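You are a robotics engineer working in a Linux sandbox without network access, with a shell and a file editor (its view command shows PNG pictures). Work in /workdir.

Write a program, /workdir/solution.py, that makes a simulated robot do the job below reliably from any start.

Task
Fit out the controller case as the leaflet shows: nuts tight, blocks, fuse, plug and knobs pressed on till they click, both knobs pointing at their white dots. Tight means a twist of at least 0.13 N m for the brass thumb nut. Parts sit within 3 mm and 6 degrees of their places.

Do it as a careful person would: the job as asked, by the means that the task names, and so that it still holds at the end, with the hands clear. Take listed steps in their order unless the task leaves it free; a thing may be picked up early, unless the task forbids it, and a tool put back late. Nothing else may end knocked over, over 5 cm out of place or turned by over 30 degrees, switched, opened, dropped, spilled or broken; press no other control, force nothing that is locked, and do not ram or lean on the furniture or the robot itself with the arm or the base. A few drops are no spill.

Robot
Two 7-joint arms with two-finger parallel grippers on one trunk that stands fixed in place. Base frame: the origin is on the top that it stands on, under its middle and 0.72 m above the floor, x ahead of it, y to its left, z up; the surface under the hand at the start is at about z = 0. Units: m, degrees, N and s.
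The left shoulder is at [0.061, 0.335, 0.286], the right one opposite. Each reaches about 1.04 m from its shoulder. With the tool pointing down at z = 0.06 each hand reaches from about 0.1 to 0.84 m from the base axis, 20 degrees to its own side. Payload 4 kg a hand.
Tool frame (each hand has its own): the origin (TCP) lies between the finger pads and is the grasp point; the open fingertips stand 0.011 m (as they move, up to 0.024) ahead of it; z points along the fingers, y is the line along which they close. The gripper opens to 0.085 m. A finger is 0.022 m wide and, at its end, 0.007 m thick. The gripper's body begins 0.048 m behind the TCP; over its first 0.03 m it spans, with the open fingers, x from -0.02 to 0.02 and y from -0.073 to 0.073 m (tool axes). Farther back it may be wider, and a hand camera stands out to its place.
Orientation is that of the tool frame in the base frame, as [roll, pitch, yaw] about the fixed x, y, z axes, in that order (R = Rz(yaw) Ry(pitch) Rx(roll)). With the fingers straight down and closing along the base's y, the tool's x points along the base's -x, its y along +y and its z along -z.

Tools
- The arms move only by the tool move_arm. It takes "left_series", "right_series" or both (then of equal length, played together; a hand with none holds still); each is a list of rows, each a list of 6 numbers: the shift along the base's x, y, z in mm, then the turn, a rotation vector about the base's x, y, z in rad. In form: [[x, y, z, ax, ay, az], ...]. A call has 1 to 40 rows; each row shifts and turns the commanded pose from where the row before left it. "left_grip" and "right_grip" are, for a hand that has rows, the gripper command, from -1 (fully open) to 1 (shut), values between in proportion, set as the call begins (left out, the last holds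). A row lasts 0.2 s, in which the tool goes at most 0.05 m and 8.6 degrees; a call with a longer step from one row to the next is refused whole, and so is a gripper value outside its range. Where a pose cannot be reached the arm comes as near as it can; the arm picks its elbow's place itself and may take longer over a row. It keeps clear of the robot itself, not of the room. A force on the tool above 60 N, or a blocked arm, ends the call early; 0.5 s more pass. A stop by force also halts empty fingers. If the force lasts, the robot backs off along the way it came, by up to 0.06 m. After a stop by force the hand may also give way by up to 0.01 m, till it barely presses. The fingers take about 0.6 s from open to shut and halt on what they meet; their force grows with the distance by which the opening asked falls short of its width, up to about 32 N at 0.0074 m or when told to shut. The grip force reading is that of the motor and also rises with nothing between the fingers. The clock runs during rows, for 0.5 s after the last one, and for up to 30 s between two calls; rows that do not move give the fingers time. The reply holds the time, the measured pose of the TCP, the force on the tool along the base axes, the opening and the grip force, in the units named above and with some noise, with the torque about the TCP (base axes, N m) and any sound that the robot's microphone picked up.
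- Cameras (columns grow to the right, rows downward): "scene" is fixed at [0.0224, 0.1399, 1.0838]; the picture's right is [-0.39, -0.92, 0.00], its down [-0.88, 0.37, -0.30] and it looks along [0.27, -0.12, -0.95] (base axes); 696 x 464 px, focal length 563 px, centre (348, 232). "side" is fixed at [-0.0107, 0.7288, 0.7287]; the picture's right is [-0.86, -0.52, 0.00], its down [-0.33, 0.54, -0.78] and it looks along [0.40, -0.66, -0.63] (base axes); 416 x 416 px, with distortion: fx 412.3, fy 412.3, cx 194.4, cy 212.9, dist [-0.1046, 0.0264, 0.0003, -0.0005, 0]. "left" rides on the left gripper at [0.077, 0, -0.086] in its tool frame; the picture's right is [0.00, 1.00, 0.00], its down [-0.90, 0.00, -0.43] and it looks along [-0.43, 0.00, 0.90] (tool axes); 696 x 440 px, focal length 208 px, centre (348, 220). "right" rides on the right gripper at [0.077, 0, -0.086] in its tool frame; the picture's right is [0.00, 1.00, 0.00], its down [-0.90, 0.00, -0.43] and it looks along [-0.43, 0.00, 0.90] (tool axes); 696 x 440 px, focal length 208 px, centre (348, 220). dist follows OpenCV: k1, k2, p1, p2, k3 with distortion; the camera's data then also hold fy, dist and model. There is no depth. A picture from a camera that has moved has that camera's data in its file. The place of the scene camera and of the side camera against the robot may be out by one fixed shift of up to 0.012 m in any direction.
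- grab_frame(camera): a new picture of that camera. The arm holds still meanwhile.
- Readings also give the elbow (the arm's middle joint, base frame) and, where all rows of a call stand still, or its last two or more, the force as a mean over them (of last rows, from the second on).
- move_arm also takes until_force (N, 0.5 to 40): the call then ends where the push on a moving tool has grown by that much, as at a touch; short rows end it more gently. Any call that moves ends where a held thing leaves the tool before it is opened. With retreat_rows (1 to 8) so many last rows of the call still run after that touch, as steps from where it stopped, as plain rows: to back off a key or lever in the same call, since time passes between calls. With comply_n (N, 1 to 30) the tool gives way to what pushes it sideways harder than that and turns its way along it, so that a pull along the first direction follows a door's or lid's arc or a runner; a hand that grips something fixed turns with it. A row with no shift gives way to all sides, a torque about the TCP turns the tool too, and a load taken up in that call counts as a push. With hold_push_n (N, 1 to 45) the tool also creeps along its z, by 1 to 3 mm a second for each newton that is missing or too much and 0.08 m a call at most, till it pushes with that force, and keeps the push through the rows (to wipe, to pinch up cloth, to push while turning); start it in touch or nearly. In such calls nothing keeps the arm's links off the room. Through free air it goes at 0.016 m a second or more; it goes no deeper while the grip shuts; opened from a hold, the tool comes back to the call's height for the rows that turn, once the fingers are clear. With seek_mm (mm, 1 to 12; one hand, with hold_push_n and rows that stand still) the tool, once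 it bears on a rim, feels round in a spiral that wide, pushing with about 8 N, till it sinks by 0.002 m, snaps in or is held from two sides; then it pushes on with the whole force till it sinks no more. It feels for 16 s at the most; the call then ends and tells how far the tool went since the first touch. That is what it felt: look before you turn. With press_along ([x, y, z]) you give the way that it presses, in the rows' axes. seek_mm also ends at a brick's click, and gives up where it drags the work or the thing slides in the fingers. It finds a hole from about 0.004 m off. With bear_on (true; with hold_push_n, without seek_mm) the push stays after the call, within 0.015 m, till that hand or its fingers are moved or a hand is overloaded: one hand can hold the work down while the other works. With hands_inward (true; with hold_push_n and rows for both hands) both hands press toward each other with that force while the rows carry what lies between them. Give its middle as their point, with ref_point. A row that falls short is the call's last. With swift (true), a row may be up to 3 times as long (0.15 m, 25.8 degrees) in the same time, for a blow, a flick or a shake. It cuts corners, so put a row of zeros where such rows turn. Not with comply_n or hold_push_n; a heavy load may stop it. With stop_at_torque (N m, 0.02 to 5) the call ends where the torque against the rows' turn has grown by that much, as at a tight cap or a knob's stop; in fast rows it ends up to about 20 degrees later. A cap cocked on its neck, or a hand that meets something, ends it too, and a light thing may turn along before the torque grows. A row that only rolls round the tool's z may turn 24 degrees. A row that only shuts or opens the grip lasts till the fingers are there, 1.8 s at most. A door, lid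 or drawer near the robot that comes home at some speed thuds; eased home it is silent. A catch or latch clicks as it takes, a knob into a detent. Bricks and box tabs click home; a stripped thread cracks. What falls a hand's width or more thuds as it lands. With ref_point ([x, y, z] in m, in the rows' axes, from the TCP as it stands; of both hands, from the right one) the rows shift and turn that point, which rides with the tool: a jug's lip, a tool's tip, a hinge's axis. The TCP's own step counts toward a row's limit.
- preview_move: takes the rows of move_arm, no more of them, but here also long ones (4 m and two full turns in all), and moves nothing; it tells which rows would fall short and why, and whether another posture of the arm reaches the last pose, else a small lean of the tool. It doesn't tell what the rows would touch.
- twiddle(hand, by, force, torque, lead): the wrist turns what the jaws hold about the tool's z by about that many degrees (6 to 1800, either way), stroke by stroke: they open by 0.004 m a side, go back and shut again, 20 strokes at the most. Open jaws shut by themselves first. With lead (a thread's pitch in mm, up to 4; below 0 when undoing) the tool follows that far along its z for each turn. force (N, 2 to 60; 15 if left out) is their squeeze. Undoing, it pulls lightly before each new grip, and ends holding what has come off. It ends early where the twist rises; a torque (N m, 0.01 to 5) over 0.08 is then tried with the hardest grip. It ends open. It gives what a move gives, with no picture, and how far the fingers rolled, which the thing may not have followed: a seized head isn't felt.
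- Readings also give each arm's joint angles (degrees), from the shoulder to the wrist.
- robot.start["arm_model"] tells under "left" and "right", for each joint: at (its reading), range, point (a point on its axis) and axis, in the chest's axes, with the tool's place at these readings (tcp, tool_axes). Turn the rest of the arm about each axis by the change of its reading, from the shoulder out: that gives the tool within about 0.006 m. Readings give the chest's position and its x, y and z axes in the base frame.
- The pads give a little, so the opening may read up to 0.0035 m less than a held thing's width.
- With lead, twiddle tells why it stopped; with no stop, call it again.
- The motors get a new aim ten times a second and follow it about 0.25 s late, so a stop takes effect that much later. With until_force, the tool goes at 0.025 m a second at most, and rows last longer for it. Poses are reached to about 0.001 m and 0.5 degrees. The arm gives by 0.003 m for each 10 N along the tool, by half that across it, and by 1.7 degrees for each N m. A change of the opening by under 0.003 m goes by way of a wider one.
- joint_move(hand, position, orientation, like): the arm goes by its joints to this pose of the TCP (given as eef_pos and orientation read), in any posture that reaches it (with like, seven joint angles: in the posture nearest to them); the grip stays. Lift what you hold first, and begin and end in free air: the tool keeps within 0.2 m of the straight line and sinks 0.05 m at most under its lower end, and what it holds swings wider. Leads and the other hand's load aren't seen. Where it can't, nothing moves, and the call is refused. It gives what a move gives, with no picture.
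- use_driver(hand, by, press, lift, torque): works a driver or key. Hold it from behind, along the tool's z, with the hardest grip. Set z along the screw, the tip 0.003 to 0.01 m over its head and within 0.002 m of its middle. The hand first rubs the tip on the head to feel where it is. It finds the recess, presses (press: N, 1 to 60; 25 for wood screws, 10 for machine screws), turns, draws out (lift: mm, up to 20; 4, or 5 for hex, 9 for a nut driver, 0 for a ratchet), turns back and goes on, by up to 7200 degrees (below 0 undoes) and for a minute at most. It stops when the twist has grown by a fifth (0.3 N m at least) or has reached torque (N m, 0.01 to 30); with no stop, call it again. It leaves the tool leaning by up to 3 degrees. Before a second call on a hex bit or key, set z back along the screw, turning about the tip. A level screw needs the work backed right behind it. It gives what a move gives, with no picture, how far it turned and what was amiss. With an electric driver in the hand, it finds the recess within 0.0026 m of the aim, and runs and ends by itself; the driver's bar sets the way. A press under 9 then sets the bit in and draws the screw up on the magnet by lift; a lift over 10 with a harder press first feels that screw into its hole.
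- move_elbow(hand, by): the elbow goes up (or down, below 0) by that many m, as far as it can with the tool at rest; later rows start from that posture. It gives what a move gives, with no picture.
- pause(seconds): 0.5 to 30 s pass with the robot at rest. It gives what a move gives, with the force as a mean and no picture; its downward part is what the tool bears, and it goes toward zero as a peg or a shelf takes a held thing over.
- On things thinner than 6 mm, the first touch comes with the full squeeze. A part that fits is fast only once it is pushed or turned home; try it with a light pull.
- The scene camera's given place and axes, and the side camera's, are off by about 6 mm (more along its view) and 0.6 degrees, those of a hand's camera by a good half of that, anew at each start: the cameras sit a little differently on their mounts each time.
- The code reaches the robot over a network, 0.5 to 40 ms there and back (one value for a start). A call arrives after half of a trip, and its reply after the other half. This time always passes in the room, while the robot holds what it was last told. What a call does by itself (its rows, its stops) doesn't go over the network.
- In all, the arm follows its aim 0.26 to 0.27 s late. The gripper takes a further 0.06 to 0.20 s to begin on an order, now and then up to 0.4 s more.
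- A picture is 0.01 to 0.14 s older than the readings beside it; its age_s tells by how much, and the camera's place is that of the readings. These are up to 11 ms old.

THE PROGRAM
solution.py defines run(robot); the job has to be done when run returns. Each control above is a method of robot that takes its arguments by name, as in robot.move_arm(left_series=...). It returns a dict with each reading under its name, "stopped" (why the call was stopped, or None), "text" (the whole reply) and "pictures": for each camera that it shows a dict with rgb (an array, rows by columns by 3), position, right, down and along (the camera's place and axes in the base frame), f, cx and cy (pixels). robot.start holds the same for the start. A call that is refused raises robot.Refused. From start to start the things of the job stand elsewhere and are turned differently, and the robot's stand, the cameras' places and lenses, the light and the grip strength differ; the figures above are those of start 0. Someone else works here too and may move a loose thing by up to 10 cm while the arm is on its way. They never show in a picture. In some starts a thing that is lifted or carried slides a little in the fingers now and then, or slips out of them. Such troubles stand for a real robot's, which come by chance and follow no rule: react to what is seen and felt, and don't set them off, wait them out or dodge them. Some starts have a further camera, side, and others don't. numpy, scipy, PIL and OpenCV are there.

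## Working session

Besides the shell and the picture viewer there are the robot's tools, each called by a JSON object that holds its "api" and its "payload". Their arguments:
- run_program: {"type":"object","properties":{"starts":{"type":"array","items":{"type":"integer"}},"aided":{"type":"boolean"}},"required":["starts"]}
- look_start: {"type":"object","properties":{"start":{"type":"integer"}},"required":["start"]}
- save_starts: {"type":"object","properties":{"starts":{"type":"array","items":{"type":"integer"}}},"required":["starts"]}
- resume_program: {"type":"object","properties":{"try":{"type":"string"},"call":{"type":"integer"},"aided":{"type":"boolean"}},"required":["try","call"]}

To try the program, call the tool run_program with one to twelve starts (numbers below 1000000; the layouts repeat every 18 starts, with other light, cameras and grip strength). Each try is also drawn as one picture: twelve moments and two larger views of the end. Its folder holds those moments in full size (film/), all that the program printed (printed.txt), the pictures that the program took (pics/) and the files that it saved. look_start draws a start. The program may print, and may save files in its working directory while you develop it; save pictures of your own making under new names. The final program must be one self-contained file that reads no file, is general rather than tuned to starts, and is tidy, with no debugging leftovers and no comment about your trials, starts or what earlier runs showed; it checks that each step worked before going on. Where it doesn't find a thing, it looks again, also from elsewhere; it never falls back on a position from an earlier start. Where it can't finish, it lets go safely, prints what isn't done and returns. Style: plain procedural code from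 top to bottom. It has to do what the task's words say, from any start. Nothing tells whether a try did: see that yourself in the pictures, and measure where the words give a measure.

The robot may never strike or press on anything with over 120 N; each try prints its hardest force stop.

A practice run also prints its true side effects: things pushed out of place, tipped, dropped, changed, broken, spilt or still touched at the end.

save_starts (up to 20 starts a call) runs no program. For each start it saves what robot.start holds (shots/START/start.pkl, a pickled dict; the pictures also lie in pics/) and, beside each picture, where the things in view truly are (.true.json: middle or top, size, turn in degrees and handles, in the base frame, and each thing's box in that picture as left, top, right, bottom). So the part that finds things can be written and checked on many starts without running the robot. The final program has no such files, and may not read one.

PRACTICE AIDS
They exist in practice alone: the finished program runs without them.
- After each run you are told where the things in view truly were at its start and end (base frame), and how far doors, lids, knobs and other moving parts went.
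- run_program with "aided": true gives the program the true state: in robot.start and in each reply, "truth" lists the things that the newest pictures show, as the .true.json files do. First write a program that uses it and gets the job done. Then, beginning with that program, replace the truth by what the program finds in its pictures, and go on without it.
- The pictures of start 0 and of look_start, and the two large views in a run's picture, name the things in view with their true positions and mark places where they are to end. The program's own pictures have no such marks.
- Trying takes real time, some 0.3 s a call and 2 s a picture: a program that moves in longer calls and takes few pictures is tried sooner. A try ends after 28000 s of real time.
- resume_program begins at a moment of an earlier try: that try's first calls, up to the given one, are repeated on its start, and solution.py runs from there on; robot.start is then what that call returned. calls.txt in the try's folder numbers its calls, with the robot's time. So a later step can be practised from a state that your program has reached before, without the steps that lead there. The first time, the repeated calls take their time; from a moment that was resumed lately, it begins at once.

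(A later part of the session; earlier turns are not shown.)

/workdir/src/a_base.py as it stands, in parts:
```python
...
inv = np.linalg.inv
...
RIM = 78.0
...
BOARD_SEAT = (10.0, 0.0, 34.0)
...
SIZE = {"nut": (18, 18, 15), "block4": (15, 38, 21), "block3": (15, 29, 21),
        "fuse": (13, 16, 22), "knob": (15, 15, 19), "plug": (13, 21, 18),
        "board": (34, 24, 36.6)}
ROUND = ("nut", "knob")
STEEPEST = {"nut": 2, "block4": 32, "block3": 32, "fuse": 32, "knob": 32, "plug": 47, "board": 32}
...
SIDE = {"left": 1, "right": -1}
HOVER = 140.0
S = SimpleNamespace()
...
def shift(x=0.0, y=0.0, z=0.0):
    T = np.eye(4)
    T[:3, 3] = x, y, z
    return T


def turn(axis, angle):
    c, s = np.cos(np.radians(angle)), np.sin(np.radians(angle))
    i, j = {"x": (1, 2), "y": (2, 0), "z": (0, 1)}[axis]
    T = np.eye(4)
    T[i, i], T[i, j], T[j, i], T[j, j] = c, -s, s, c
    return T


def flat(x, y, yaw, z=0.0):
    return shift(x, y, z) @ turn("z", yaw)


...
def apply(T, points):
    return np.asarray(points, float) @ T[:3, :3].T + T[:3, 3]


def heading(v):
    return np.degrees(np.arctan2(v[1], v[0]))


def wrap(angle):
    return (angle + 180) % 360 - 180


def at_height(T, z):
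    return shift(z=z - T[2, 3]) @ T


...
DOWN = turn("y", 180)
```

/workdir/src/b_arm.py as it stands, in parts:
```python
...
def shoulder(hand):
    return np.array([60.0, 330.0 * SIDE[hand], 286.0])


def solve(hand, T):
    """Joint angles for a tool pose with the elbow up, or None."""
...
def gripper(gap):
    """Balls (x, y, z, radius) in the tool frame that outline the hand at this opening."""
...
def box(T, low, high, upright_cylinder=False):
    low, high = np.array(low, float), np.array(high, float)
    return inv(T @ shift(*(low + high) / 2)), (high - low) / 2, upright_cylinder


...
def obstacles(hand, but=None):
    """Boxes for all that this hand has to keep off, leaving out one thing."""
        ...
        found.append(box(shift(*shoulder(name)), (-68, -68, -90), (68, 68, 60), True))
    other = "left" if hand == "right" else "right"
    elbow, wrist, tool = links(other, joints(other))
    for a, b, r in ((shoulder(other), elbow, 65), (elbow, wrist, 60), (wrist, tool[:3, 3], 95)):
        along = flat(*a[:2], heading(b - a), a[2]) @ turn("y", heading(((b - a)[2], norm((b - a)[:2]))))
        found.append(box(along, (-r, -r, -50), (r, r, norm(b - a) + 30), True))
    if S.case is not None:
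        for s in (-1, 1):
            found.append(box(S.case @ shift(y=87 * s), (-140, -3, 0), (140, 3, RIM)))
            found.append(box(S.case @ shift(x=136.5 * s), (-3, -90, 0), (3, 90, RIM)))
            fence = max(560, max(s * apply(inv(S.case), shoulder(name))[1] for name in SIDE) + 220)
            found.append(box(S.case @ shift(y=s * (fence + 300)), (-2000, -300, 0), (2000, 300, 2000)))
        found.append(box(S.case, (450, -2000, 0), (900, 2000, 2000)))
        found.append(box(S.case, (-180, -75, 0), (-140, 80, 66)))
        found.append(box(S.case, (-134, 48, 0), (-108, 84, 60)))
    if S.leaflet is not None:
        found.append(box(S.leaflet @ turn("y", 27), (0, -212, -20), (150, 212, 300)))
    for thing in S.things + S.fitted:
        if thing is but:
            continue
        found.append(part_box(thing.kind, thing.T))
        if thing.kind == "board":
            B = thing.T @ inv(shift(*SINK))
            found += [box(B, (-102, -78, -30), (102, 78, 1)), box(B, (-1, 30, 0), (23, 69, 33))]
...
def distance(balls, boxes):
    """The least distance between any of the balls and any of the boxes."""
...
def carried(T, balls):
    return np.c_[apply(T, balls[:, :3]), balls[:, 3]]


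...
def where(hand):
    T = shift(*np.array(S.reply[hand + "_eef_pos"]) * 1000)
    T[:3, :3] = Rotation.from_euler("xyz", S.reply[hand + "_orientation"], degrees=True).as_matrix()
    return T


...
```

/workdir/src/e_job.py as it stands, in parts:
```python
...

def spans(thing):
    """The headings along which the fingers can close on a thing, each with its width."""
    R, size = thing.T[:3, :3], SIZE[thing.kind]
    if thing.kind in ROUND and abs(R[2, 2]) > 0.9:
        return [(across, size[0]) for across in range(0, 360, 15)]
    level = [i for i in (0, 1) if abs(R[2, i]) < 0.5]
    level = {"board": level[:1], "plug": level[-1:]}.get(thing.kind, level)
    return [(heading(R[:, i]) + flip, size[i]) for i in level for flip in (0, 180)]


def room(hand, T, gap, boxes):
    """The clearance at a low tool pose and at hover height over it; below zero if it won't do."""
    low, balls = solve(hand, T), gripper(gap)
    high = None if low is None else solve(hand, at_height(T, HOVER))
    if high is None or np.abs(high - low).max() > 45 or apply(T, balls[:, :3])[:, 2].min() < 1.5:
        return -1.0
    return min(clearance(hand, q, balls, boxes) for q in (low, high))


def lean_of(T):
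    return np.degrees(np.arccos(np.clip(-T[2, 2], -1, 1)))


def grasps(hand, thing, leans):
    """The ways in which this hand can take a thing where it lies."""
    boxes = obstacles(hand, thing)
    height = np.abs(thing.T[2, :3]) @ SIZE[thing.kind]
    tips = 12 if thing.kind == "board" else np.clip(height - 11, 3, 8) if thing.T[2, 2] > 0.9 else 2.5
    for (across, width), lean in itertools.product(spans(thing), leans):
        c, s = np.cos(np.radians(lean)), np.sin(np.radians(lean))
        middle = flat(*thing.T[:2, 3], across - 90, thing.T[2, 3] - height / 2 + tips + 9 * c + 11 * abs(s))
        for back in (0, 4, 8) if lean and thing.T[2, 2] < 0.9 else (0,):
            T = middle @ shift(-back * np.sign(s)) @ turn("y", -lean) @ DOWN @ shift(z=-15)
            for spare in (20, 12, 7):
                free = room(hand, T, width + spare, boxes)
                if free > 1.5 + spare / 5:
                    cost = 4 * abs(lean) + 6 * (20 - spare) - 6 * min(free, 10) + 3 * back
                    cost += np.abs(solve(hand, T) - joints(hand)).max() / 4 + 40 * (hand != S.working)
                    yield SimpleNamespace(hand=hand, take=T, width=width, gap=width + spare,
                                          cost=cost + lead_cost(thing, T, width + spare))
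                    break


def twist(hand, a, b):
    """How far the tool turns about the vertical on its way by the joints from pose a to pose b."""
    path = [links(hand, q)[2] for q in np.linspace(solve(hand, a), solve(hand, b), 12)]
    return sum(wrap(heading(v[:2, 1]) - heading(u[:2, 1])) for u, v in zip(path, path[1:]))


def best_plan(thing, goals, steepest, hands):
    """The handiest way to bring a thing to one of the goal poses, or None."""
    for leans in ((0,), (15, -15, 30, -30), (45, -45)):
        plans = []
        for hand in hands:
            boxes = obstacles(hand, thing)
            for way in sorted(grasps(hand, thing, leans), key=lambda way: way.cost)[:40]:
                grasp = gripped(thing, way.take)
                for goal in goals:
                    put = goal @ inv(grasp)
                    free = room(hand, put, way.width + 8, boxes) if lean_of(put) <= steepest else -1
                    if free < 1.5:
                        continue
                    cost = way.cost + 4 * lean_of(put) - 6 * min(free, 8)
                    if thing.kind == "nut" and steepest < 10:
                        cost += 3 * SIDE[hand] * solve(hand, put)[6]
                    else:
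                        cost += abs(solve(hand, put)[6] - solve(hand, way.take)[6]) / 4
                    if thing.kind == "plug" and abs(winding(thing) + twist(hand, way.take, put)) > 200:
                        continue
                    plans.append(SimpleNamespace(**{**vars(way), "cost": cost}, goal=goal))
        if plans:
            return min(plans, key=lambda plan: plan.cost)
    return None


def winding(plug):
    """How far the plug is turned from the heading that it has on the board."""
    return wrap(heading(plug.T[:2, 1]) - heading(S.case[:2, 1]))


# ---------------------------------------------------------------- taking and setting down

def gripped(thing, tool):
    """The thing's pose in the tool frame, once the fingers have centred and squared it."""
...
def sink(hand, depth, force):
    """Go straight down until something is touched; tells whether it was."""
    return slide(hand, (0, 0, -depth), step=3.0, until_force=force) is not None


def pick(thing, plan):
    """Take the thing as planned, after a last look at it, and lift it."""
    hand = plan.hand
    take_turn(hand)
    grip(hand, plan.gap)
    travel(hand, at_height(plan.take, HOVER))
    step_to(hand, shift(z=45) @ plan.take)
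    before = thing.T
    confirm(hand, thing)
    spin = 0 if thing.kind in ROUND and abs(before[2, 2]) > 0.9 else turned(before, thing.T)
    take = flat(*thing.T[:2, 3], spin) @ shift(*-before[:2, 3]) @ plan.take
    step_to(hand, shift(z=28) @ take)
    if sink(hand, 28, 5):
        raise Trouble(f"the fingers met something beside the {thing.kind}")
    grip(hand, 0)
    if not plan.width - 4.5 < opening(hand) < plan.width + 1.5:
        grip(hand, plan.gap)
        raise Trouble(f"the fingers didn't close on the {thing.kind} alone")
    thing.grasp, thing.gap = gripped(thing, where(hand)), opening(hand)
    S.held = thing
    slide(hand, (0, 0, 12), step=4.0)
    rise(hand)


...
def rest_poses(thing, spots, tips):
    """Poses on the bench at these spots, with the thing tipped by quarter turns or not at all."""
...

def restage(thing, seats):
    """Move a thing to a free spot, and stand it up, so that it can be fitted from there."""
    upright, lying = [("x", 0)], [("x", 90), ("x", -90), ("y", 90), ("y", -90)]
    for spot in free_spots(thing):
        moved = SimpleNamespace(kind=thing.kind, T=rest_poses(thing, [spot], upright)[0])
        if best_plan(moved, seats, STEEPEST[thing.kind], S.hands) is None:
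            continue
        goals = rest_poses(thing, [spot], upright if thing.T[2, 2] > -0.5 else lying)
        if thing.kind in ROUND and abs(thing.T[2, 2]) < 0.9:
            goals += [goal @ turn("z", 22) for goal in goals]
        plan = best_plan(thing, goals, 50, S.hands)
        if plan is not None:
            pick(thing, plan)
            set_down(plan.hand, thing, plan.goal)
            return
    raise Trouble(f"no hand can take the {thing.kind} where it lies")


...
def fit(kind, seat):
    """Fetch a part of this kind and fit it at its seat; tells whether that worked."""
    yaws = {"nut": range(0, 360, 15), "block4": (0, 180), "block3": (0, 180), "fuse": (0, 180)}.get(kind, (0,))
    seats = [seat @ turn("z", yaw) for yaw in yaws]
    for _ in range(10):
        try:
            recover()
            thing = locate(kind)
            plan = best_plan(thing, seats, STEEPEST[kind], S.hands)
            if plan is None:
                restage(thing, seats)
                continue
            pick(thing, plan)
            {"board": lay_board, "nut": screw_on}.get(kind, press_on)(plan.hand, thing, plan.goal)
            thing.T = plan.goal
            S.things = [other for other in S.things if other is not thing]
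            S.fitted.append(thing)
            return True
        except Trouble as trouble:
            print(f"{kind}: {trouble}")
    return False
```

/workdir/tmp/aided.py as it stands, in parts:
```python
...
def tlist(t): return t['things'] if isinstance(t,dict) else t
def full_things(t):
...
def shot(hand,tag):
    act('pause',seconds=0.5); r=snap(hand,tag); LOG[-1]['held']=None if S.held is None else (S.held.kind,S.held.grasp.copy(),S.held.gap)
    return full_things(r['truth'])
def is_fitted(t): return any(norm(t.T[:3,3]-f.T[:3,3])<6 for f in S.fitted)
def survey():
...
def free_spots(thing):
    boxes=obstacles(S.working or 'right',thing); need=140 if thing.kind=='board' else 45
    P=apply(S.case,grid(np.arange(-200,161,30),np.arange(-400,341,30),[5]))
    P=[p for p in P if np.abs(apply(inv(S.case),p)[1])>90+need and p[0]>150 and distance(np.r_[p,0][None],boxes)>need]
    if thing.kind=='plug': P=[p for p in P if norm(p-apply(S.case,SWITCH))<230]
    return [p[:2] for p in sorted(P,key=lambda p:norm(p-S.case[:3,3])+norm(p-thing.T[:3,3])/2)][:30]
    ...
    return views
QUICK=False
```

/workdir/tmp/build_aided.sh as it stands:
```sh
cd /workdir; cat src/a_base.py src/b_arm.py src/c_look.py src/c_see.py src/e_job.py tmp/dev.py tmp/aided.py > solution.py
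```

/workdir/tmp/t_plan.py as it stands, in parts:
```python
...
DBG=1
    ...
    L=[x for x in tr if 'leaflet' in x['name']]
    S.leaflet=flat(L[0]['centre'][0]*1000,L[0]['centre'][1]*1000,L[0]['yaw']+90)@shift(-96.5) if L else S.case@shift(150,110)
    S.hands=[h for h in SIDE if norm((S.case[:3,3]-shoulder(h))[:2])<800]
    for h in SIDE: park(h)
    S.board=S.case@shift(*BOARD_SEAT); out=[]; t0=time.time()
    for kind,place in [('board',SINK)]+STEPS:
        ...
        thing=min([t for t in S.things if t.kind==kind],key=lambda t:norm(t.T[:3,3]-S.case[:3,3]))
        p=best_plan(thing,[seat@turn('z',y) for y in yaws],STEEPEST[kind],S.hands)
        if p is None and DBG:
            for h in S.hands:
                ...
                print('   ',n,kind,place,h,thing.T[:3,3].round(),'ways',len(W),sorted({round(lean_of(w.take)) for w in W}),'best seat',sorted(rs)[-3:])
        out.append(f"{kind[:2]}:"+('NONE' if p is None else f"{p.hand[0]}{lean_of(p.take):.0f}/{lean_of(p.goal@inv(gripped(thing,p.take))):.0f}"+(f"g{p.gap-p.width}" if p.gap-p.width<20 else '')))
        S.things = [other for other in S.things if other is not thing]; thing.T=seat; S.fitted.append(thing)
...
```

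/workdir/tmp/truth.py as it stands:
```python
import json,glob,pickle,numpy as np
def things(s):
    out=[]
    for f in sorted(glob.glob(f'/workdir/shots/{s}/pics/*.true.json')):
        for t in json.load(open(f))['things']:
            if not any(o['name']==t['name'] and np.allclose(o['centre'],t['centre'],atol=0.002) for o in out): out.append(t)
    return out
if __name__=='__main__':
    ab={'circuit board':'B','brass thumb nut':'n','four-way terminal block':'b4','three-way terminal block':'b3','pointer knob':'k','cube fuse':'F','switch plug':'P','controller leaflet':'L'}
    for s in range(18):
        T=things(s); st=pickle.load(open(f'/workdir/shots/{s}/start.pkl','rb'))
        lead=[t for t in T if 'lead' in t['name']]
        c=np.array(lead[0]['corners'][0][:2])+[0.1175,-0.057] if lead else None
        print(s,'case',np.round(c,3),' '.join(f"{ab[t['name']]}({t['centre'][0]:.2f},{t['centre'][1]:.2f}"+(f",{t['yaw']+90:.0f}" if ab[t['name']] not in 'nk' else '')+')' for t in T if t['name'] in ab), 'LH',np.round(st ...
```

View /workdir/tmp/a.png

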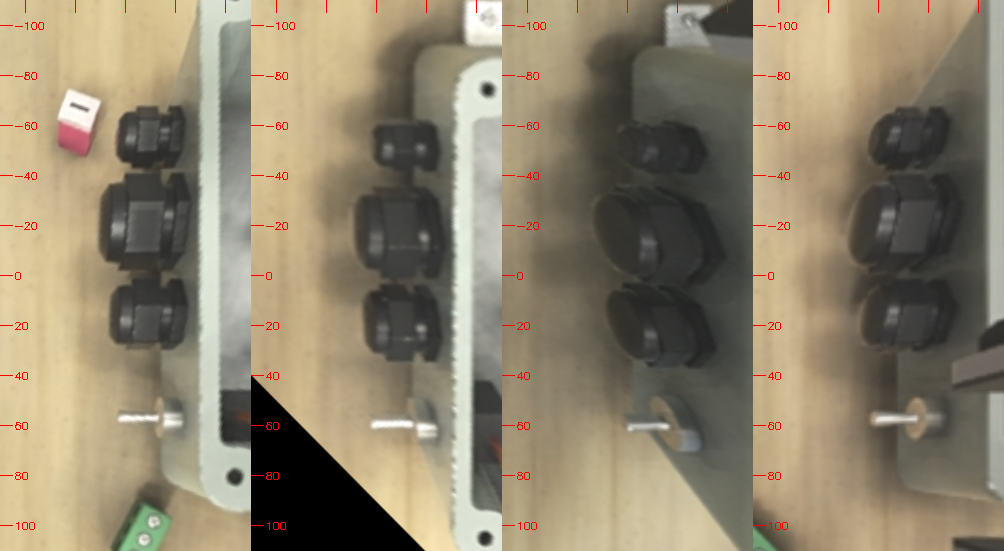

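```bash
cd /workdir; python - <<'E'
s=open('src/b_arm.py').read()
s=s.replace('''            fence = max(560, max(s * apply(inv(S.case), shoulder(name))[1] for name in SIDE) + 220)
''','''            fence = max(680 + 120 * s, max(s * apply(inv(S.case), shoulder(name))[1] for name in SIDE) + 220)
''')
s=s.replace('''        found.append(box(S.case, (-180, -75, 0), (-140, 80, 66)))
        found.append(box(S.case, (-134, 48, 0), (-108, 84, 60)))
''','''        found += [box(S.case, low, high) for low, high in FITTINGS]
''')
open('src/b_arm.py','w').write(s)
s=open('src/a_base.py').read()
s=s.replace('''BOARD_SEAT''','''FITTINGS = [((-164, -66, 0), (-140, -40, 54)), ((-171, -40, 0), (-140, 35, 61)),
            ((-168, 44, 0), (-140, 72, 58)), ((-134, 48, 0), (-108, 84, 60))]
BOARD_SEAT''',1)
open('src/a_base.py','w').write(s)
s=open('src/e_job.py').read()
a=s.index('def spans'); b=s.index('def room')
s=s[:a]+'''def spans(thing):
    """Where the fingers can close on a thing: heading, width, and their offset along its side.

    Across its short side the plug is pinched at one end, beside its lead.
    """
    R, size = thing.T[:3, :3], SIZE[thing.kind]
    if thing.kind in ROUND and abs(R[2, 2]) > 0.9:
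        return [(across, size[0], 0) for across in range(0, 360, 15)]
    level = [i for i in ((0,) if thing.kind == "board" else (0, 1)) if abs(R[2, i]) < 0.5]
    return [(heading(R[:, i]) + flip, size[i], offset) for i in level for flip in (0, 180)
            for offset in ((-14, 14) if thing.kind == "plug" and i == 0 else (0,))]


'''+s[b:]
s=s.replace("for (across, width), lean in","for (across, width, offset), lean in")
s=s.replace("T = middle @ shift(-back * np.sign(s)) @","T = middle @ shift(offset - back * np.sign(s)) @")
s=s.replace('''                    yield SimpleNamespace(hand=hand, take=T, width=width, gap=width + spare,
''','''                    yield SimpleNamespace(hand=hand, take=T, width=width, gap=width + spare, firm=not offset,
''')
a=s.index('def best_plan'); b=s.index('def winding')
s=s[:a]+'''def best_plan(thing, goals, fitting):
    """The handiest way to bring a thing to one of the goals (seats, if fitting), or None."""
    steepest = STEEPEST[thing.kind] if fitting else 50
    for leans in ((0,), (15, -15, 30, -30), (45, -45)):
        plans = []
        for hand in S.hands:
            boxes = obstacles(hand, thing)
            for way in sorted(grasps(hand, thing, leans), key=lambda way: way.cost)[:40]:
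                grasp = gripped(thing, way.take)
                for goal in goals if way.firm or not fitting else []:
                    put = goal @ inv(grasp)
                    free = room(hand, put, way.width + 8, boxes) if lean_of(put) <= steepest else -1
                    if free < 1.5 or thing.kind == "plug" and winds_lead(thing, hand, way.take, put, fitting):
                        continue
                    roll = solve(hand, put)[6]
                    cost = way.cost + 4 * lean_of(put) - 6 * min(free, 8) + 150 * (not way.firm)
                    if fitting and thing.kind == "nut":
                        cost += 3 * SIDE[hand] * roll
                    else:
                        cost += abs(roll - solve(hand, way.take)[6]) / 4
                    plans.append(SimpleNamespace(**{**vars(way), "cost": cost}, goal=goal))
        if plans:
            return min(plans, key=lambda plan: plan.cost)
    return None


def winds_lead(plug, hand, a, b, fitting):
    """Whether the way from tool pose a to b would leave the plug's lead wound up."""
    turned_now = wrap(heading(plug.T[:2, 1]) - heading(S.case[:2, 1]))
    return abs(turned_now + twist(hand, a, b)) > (180 if fitting else 100)


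'''+s[s.index('# ---------------------------------------------------------------- taking and setting down'):]
s=s.replace("best_plan(moved, seats, STEEPEST[thing.kind], S.hands)","best_plan(moved, seats, True)").replace("best_plan(thing, goals, 50, S.hands)","best_plan(thing, goals, False)").replace("best_plan(thing, seats, STEEPEST[kind], S.hands)","best_plan(thing, seats, True)")
s=s.replace('''        moved = SimpleNamespace(kind=thing.kind, T=rest_poses(thing, [spot], upright)[0])
        if best_plan(moved, seats, True) is None:
            continue
        goals = rest_poses(thing, [spot], upright if thing.T[2, 2] > -0.5 else lying)
        if thing.kind in ROUND and abs(thing.T[2, 2]) < 0.9:
            goals += [goal @ turn("z", 22) for goal in goals]
        plan = best_plan(thing, goals, False)
''','''        goals, there = rest_poses(thing, [spot], upright), thing.T
        if thing.kind not in ROUND:
            goals = [goal for goal in goals if could_fit(thing, goal, seats)]
        elif not could_fit(thing, goals[0], seats):
            continue
        if goals and thing.T[2, 2] < -0.5:
            goals = rest_poses(thing, [spot], lying)
        plan = best_plan(thing, goals, False)
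''').replace(", there = rest_poses(thing, [spot], upright), thing.T"," = rest_poses(thing, [spot], upright)")
s=s.replace('''def restage''','''def could_fit(thing, T, seats):
    """Whether the thing could be fitted in one go if it lay at T."""
    there, thing.T = thing.T, T
    plan = best_plan(thing, seats, True)
    thing.T = there
    return plan is not None and lean_of(plan.take) < 20


def restage''')
s=s.replace('''    if sink(hand, 28, 5):
        raise''','''    sink(hand, 28, 5)
    if where(hand)[2, 3] > take[2, 3] + 4:
        raise''')
open('src/e_job.py','w').write(s)
s=open('tmp/aided.py').read()
s=s.replace("else S.case@shift(150,110)","else S.case@shift(187,0)")
s=s.replace("    return full_things(r['truth'])\n","""    L=[x for x in tlist(r['truth']) if 'leaflet' in x['name']]
    if L: S.leaflet=flat(L[0]['centre'][0]*1000,L[0]['centre'][1]*1000,L[0]['yaw']+90)@shift(-96.5)
    return full_things(r['truth'])
""")
open('tmp/aided.py','w').write(s)
s=open('tmp/t_plan.py').read()
s=s.replace("else S.case@shift(150,110)","else S.case@shift(187,0)").replace(",STEEPEST[kind],S.hands)",",True)")
a=s.index("        if p is None and DBG"); b=s.index("        out.append(")
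s=s[:a]+'''        if p is None:
            def pick(t,pl): out.append(f"[{pl.hand[0]}{lean_of(pl.take):.0f} g{pl.gap-pl.width}{'' if pl.firm else ' pinch'}")
            def set_down(h,t,g): t.T=g; out.append(f"{g[0,3]:.0f},{g[1,3]:.0f}]")
            try: restage(thing,[seat@turn('z',y) for y in yaws]); p=best_plan(thing,[seat@turn('z',y) for y in yaws],True)
            except Trouble: pass
'''+s[b:]
open('tmp/t_plan.py','w').write(s)
E
sh tmp/build_aided.sh; (python tmp/t_plan.py $(seq 0 8) > tmp/o1.txt 2>&1 & python tmp/t_plan.py $(seq 9 17) > tmp/o2.txt 2>&1; wait); cat tmp/o1.txt tmp/o2.txt
```

```text
0 bo:r0/0 nu:l0/0 nu:l0/0 nu:r0/0 bl:r0/0 [r15 g12 374,151] bl:l15/15 bl:r0/0 fu:l15/15 kn:l0/0 kn:l0/0 pl:r0/0 4
1 bo:r15/15 nu:r0/0 nu:r0/0 nu:r0/0 bl:r0/0 bl:r0/0 bl:r0/0 [r45 g20 816,-526] fu:r15/15 kn:r15/15 kn:r0/0 pl:r0/0 2
2 bo:r0/0 nu:l0/0 nu:r0/0 nu:l0/0 bl:l0/0 bl:l0/0 bl:r0/0 fu:r15/15 kn:l0/0 kn:l0/0 pl:l0/0 3
3 bo:r0/0 nu:l0/0 nu:r0/0 nu:r0/0 bl:r0/0 bl:r0/0 bl:l0/0g12 fu:r30/30 kn:l0/0 kn:l0/0 pl:r0/0 3
4 bo:r0/0 nu:r0/0 nu:r0/0 [r15 g20 374,151] nu:l0/0 bl:r0/0 bl:r0/0 bl:l30/30 fu:l0/0 kn:l0/0 kn:l0/0 [l0 g20 pinch 464,151] pl:r15/15 5
5 bo:l0/0 nu:r0/0 nu:r0/0 [r15 g12 344,151] nu:l0/0 bl:l0/0 bl:r0/0 bl:r0/0 fu:r15/15 kn:l0/0 kn:l0/0 pl:r0/0 4
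6 bo:l0/0 nu:r0/0 nu:l0/0 nu:l0/0 bl:l0/0 bl:r0/0 bl:r0/0 fu:r15/15 kn:l0/0 kn:r0/0 pl:l30/30g12 3
7 bo:r15/15 nu:l0/0 nu:r0/0 [r15 g20 344,151] nu:l0/0 bl:r30/30g12 bl:r0/0 bl:r30/30g12 fu:r0/0 kn:l0/0 kn:l15/15 [l45 g20 434,151] pl:r0/0 7
8 bo:l0/0 nu:r0/0 nu:r0/0 nu:r0/0 bl:r0/0 bl:r0/0 bl:r0/0 fu:r30/30 kn:r0/0 kn:l0/0 pl:r15/29 3
9 bo:r0/0 nu:r0/0 nu:r0/0 nu:l0/0 bl:r0/0 bl:r15/15 bl:l15/15g12 fu:NONE kn:r0/0 kn:r0/0 [r0 g20 pinch 464,-149] pl:r15/15 14
10 bo:r15/15 nu:r0/0 nu:r0/0 [r30 g7 234,181] nu:r0/0 bl:r0/0 bl:r0/0 bl:r0/0 fu:l15/15 kn:l0/0 kn:l0/0 pl:r30/30g12 4
11 bo:l0/0 nu:r0/0 nu:r0/0 [l45 g7 214,151] nu:r0/0 bl:r0/0 bl:r0/0 bl:r0/0 fu:l0/0 kn:l0/0 kn:r0/0 pl:r15/15 4
12 bo:r0/0 nu:l0/0 nu:r0/0 nu:l0/0 bl:l0/0 bl:r0/0g12 bl:r0/0 fu:r15/15 kn:l0/0 kn:l0/0 [l0 g7 pinch 434,181] pl:l0/0 7
13 bo:r0/0 nu:r0/0 nu:l0/0 nu:r0/0 bl:r15/15 bl:r0/0 bl:l0/0 fu:l0/0 kn:l0/0 kn:l0/0 pl:r0/0 3
14 bo:r0/0 nu:l0/0 [r15 g20 374,151] nu:r0/0 [r15 g20 344,151] nu:l0/0 bl:l0/0 bl:l0/0 bl:r30/30 fu:l30/30 kn:r0/0 kn:l0/0 [l0 g20 pinch 434,151] pl:r15/15 7
15 bo:r15/15 nu:l0/0 nu:l0/0 nu:l0/0 [r15 g20 294,-99] bl:l15/15 bl:l0/0 bl:l0/0 fu:r0/0 kn:r0/0 kn:l0/0 pl:l0/0 5
16 bo:r0/0 nu:l0/0 nu:r0/0 [r15 g20 344,151] nu:l0/0 bl:r0/0g7 bl:r0/0 bl:r15/15 fu:l0/0 kn:l0/0 kn:l0/0 pl:r0/0 4
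17 bo:r0/0 nu:r0/0 nu:l0/0 nu:l0/0 bl:l0/0 bl:l0/0 bl:l0/0 fu:r15/15 kn:r0/0g7 kn:r0/0 [r0 g20 pinch 414,-99] pl:l15/15 5
```

```bash
cd /workdir; cat > tmp/x3.py <<'E'
import sys; sys.argv=sys.argv[:1]+['9']
src=open('/workdir/tmp/t_plan.py').read(); exec(src[:src.index("    S.board=")])
thing=[t for t in S.things if t.kind=='fuse'][0]; S.things=[thing]
for hand in SIDE:
  boxes=obstacles(hand,thing)
  for (across,width,off) in spans(thing):
    for lean in (0,15,-15,30,-30,45,-45):
        c,s=np.cos(np.radians(lean)),np.sin(np.radians(lean))
        T=flat(*thing.T[:2,3],across-90,8+9*c+11*abs(s))@turn('y',-lean)@DOWN@shift(z=-15)
        lo,hi=solve(hand,T),solve(hand,at_height(T,HOVER))
        if lo is None: continue
        b=carried(T,gripper(width+7)); d=[distance(b,[x[i:i+1] for x in boxes]) for i in range(len(boxes[0]))]
        print(hand,round(across),lean,hi is not None,round(room(hand,T,width+7,boxes),1),int(np.argmin(d)),round(min(d),1),lo.round())
E
python tmp/x3.py
```

```text
left -70 0 False -1.0 18 0.3 [ 77.  77.   0.  21.  -0.  82. -97.]
left -70 15 True -6.1 18 -3.1 [ 71.  75.   0.  26. -15.  79. -88.]
left -70 30 True -15.7 11 -9.7 [ 64.  78.   0.  25. -30.  82. -79.]
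left -70 45 True -17.6 10 -11.6 [ 59.  86.   0.  15. -44.  90. -74.]
left 110 0 False -1.0 18 0.3 [77. 77.  0. 21.  0. 82. 83.]
left 110 -15 True -6.1 18 -3.1 [ 71.  75.   0.  26. -15.  79.  92.]
left 110 -30 True -15.7 11 -9.7 [ 64.  78.   0.  25. -30.  82. 101.]
left 110 -45 True -17.6 10 -11.6 [ 59.  86.   0.  15. -44.  90. 106.]
left 20 30 True -6.0 17 -6.0 [ 79.  55.   0.  82.  19.  15. 154.]
left 20 45 False -1.0 18 -6.7 [ 81.  55.   0.  97. 155.  18.  17.]
left 200 0 False -1.0 11 -3.0 [77. 77.  0. 21. -0. 82. -7.]
left 200 -15 True -6.3 17 -6.3 [ 78.  61.   0.  60.   3.  45. -10.]
left 200 -30 True -6.0 17 -6.0 [ 79.  55.   0.  82.  19.  15. -26.]
left 200 -45 False -1.0 18 -6.7 [  81.   55.    0.   97.  155.   18. -163.]
right -70 30 True -15.7 11 -9.7 [  2.  39.   0. 132.  14.  38.   4.]
right -70 45 True -17.6 10 -11.6 [  5.  49.   0. 120.  13.  55.   3.]
right 200 30 True -2.7 10 -2.7 [-42.  38.   0. 136. -24.  35.  -4.]
right 200 45 True -1.9 10 -1.9 [-47.  49.   0. 125. -20.  51.  -3.]
```

```bash
cd /workdir; python - <<'E'
s=open('src/b_arm.py').read()
s=s.replace("(-140, -3, 0), (140, 3, RIM)","(-134, -3, 0), (134, 3, RIM)").replace("(-3, -90, 0), (3, 90, RIM)","(-3, -85, 0), (3, 85, RIM)")
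open('src/b_arm.py','w').write(s)
s=open('src/e_job.py').read()
a=s.index('def spans'); b=s.index('def room')
s=s[:a]+'''def spans(thing, firm):
    """Where the fingers can close on a thing: heading, width, and their offset along its side.

    A firm grasp is in the middle. Across its short side the plug can only be pinched beside its lead.
    """
    R, size = thing.T[:3, :3], SIZE[thing.kind]
    if thing.kind in ROUND and abs(R[2, 2]) > 0.9:
        return [(across, size[0], 0) for across in range(0, 360, 15)]
    offsets = [(0,) if firm or thing.kind in ROUND else (0, -8, 8)] * 2
    if thing.kind == "plug":
        offsets[0] = () if firm else (-14, 14)
    if thing.kind == "board":
        offsets = [(0,), ()]
    return [(heading(R[:, i]) + flip, size[i], offset) for i in (0, 1) if abs(R[2, i]) < 0.5
            for flip in (0, 180) for offset in offsets[i]]


'''+s[b:]
s=s.replace("def grasps(hand, thing, leans)","def grasps(hand, thing, leans, firm)").replace("product(spans(thing), leans)","product(spans(thing, firm), leans)")
s=s.replace("gap=width + spare, firm=not offset,","gap=width + spare,").replace("+ 3 * back\n","+ 3 * back + 10 * abs(offset)\n")
s=s.replace("grasps(hand, thing, leans), key","grasps(hand, thing, leans, fitting), key").replace("for goal in goals if way.firm or not fitting else []:","for goal in goals:").replace(" + 150 * (not way.firm)","")
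open('src/e_job.py','w').write(s)
s=open('tmp/aided.py').read()
s=s.replace("np.abs(apply(inv(S.case),p)[1])>90+need and","np.abs(apply(inv(S.case),p)[1])>125+need and")
open('tmp/aided.py','w').write(s)
s=open('tmp/t_plan.py').read()
s=s.replace("{'' if pl.firm else ' pinch'}","")
open('tmp/t_plan.py','w').write(s)
E
sh tmp/build_aided.sh; (python tmp/t_plan.py 0 1 4 7 > tmp/o1.txt 2>&1 & python tmp/t_plan.py 9 11 12 14 17 > tmp/o2.txt 2>&1; wait); cat tmp/o1.txt tmp/o2.txt; sed -i 's/^QUICK=False/QUICK=True/' tmp/aided.py; sh tmp/build_aided.sh
```

```text
0 bo:r0/0 nu:l0/0 nu:l0/0 nu:r0/0 bl:r0/0 [r0 g7 314,211] bl:l0/0 bl:r0/0 fu:l15/15 kn:l0/0 kn:l0/0 pl:r0/0 3
1 bo:r15/15 nu:r0/0 nu:r0/0 nu:r0/0 bl:r0/0 bl:r0/0 bl:r0/0 [r45 g20 794,-590] fu:r15/15 kn:r15/15 kn:r0/0 pl:r0/0 3
4 bo:r0/0 nu:r0/0 nu:r0/0 [l15 g20 284,211] nu:r0/0 bl:r0/0 bl:r0/0 bl:l30/30 fu:l0/0 kn:l0/0 kn:l0/0 [r0 g20 434,211] pl:r0/0 4
7 bo:r15/15 nu:l0/0 nu:r0/0 [l15 g20 374,211] nu:l0/0 bl:r30/30g12 bl:r0/0 bl:r0/0g7 fu:r0/0 kn:l0/0 kn:l15/15 [l45 g20 434,211] pl:r0/0 7
9 bo:r0/0 nu:r0/0 nu:r0/0 nu:l0/0 bl:r0/0 bl:r15/15 bl:l15/15g12 fu:NONE kn:r0/0 kn:r0/0 [r0 g20 434,-89] pl:l0/0 13
11 bo:l0/0 nu:r0/0 nu:r0/0 [l45 g12 364,211] nu:r0/0 bl:r0/0 bl:r0/0 bl:r0/0 fu:l0/0 kn:l0/0 kn:r0/0 pl:r15/15 5
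12 bo:r0/0 nu:l0/0 nu:r0/0 nu:l0/0 bl:l0/0 bl:r0/0g12 bl:r0/0 fu:r15/15 kn:l0/0 kn:l0/0 [l0 g7 434,211] pl:l0/0 2
14 bo:r0/0 nu:l0/0 [l15 g20 254,211] nu:r0/0 [r15 g20 254,211] nu:r0/0 bl:l0/0 bl:l0/0 bl:r30/30 fu:l30/30 kn:r0/0 kn:l0/0 [l0 g20 434,211] pl:r0/0 5
17 bo:r0/0 nu:r0/0 nu:l0/0 nu:l0/0 bl:l0/0 bl:l0/0 bl:l0/0 fu:r15/15 kn:r0/0g7 kn:r0/0 [r0 g20 384,-39] pl:l0/0 4
```

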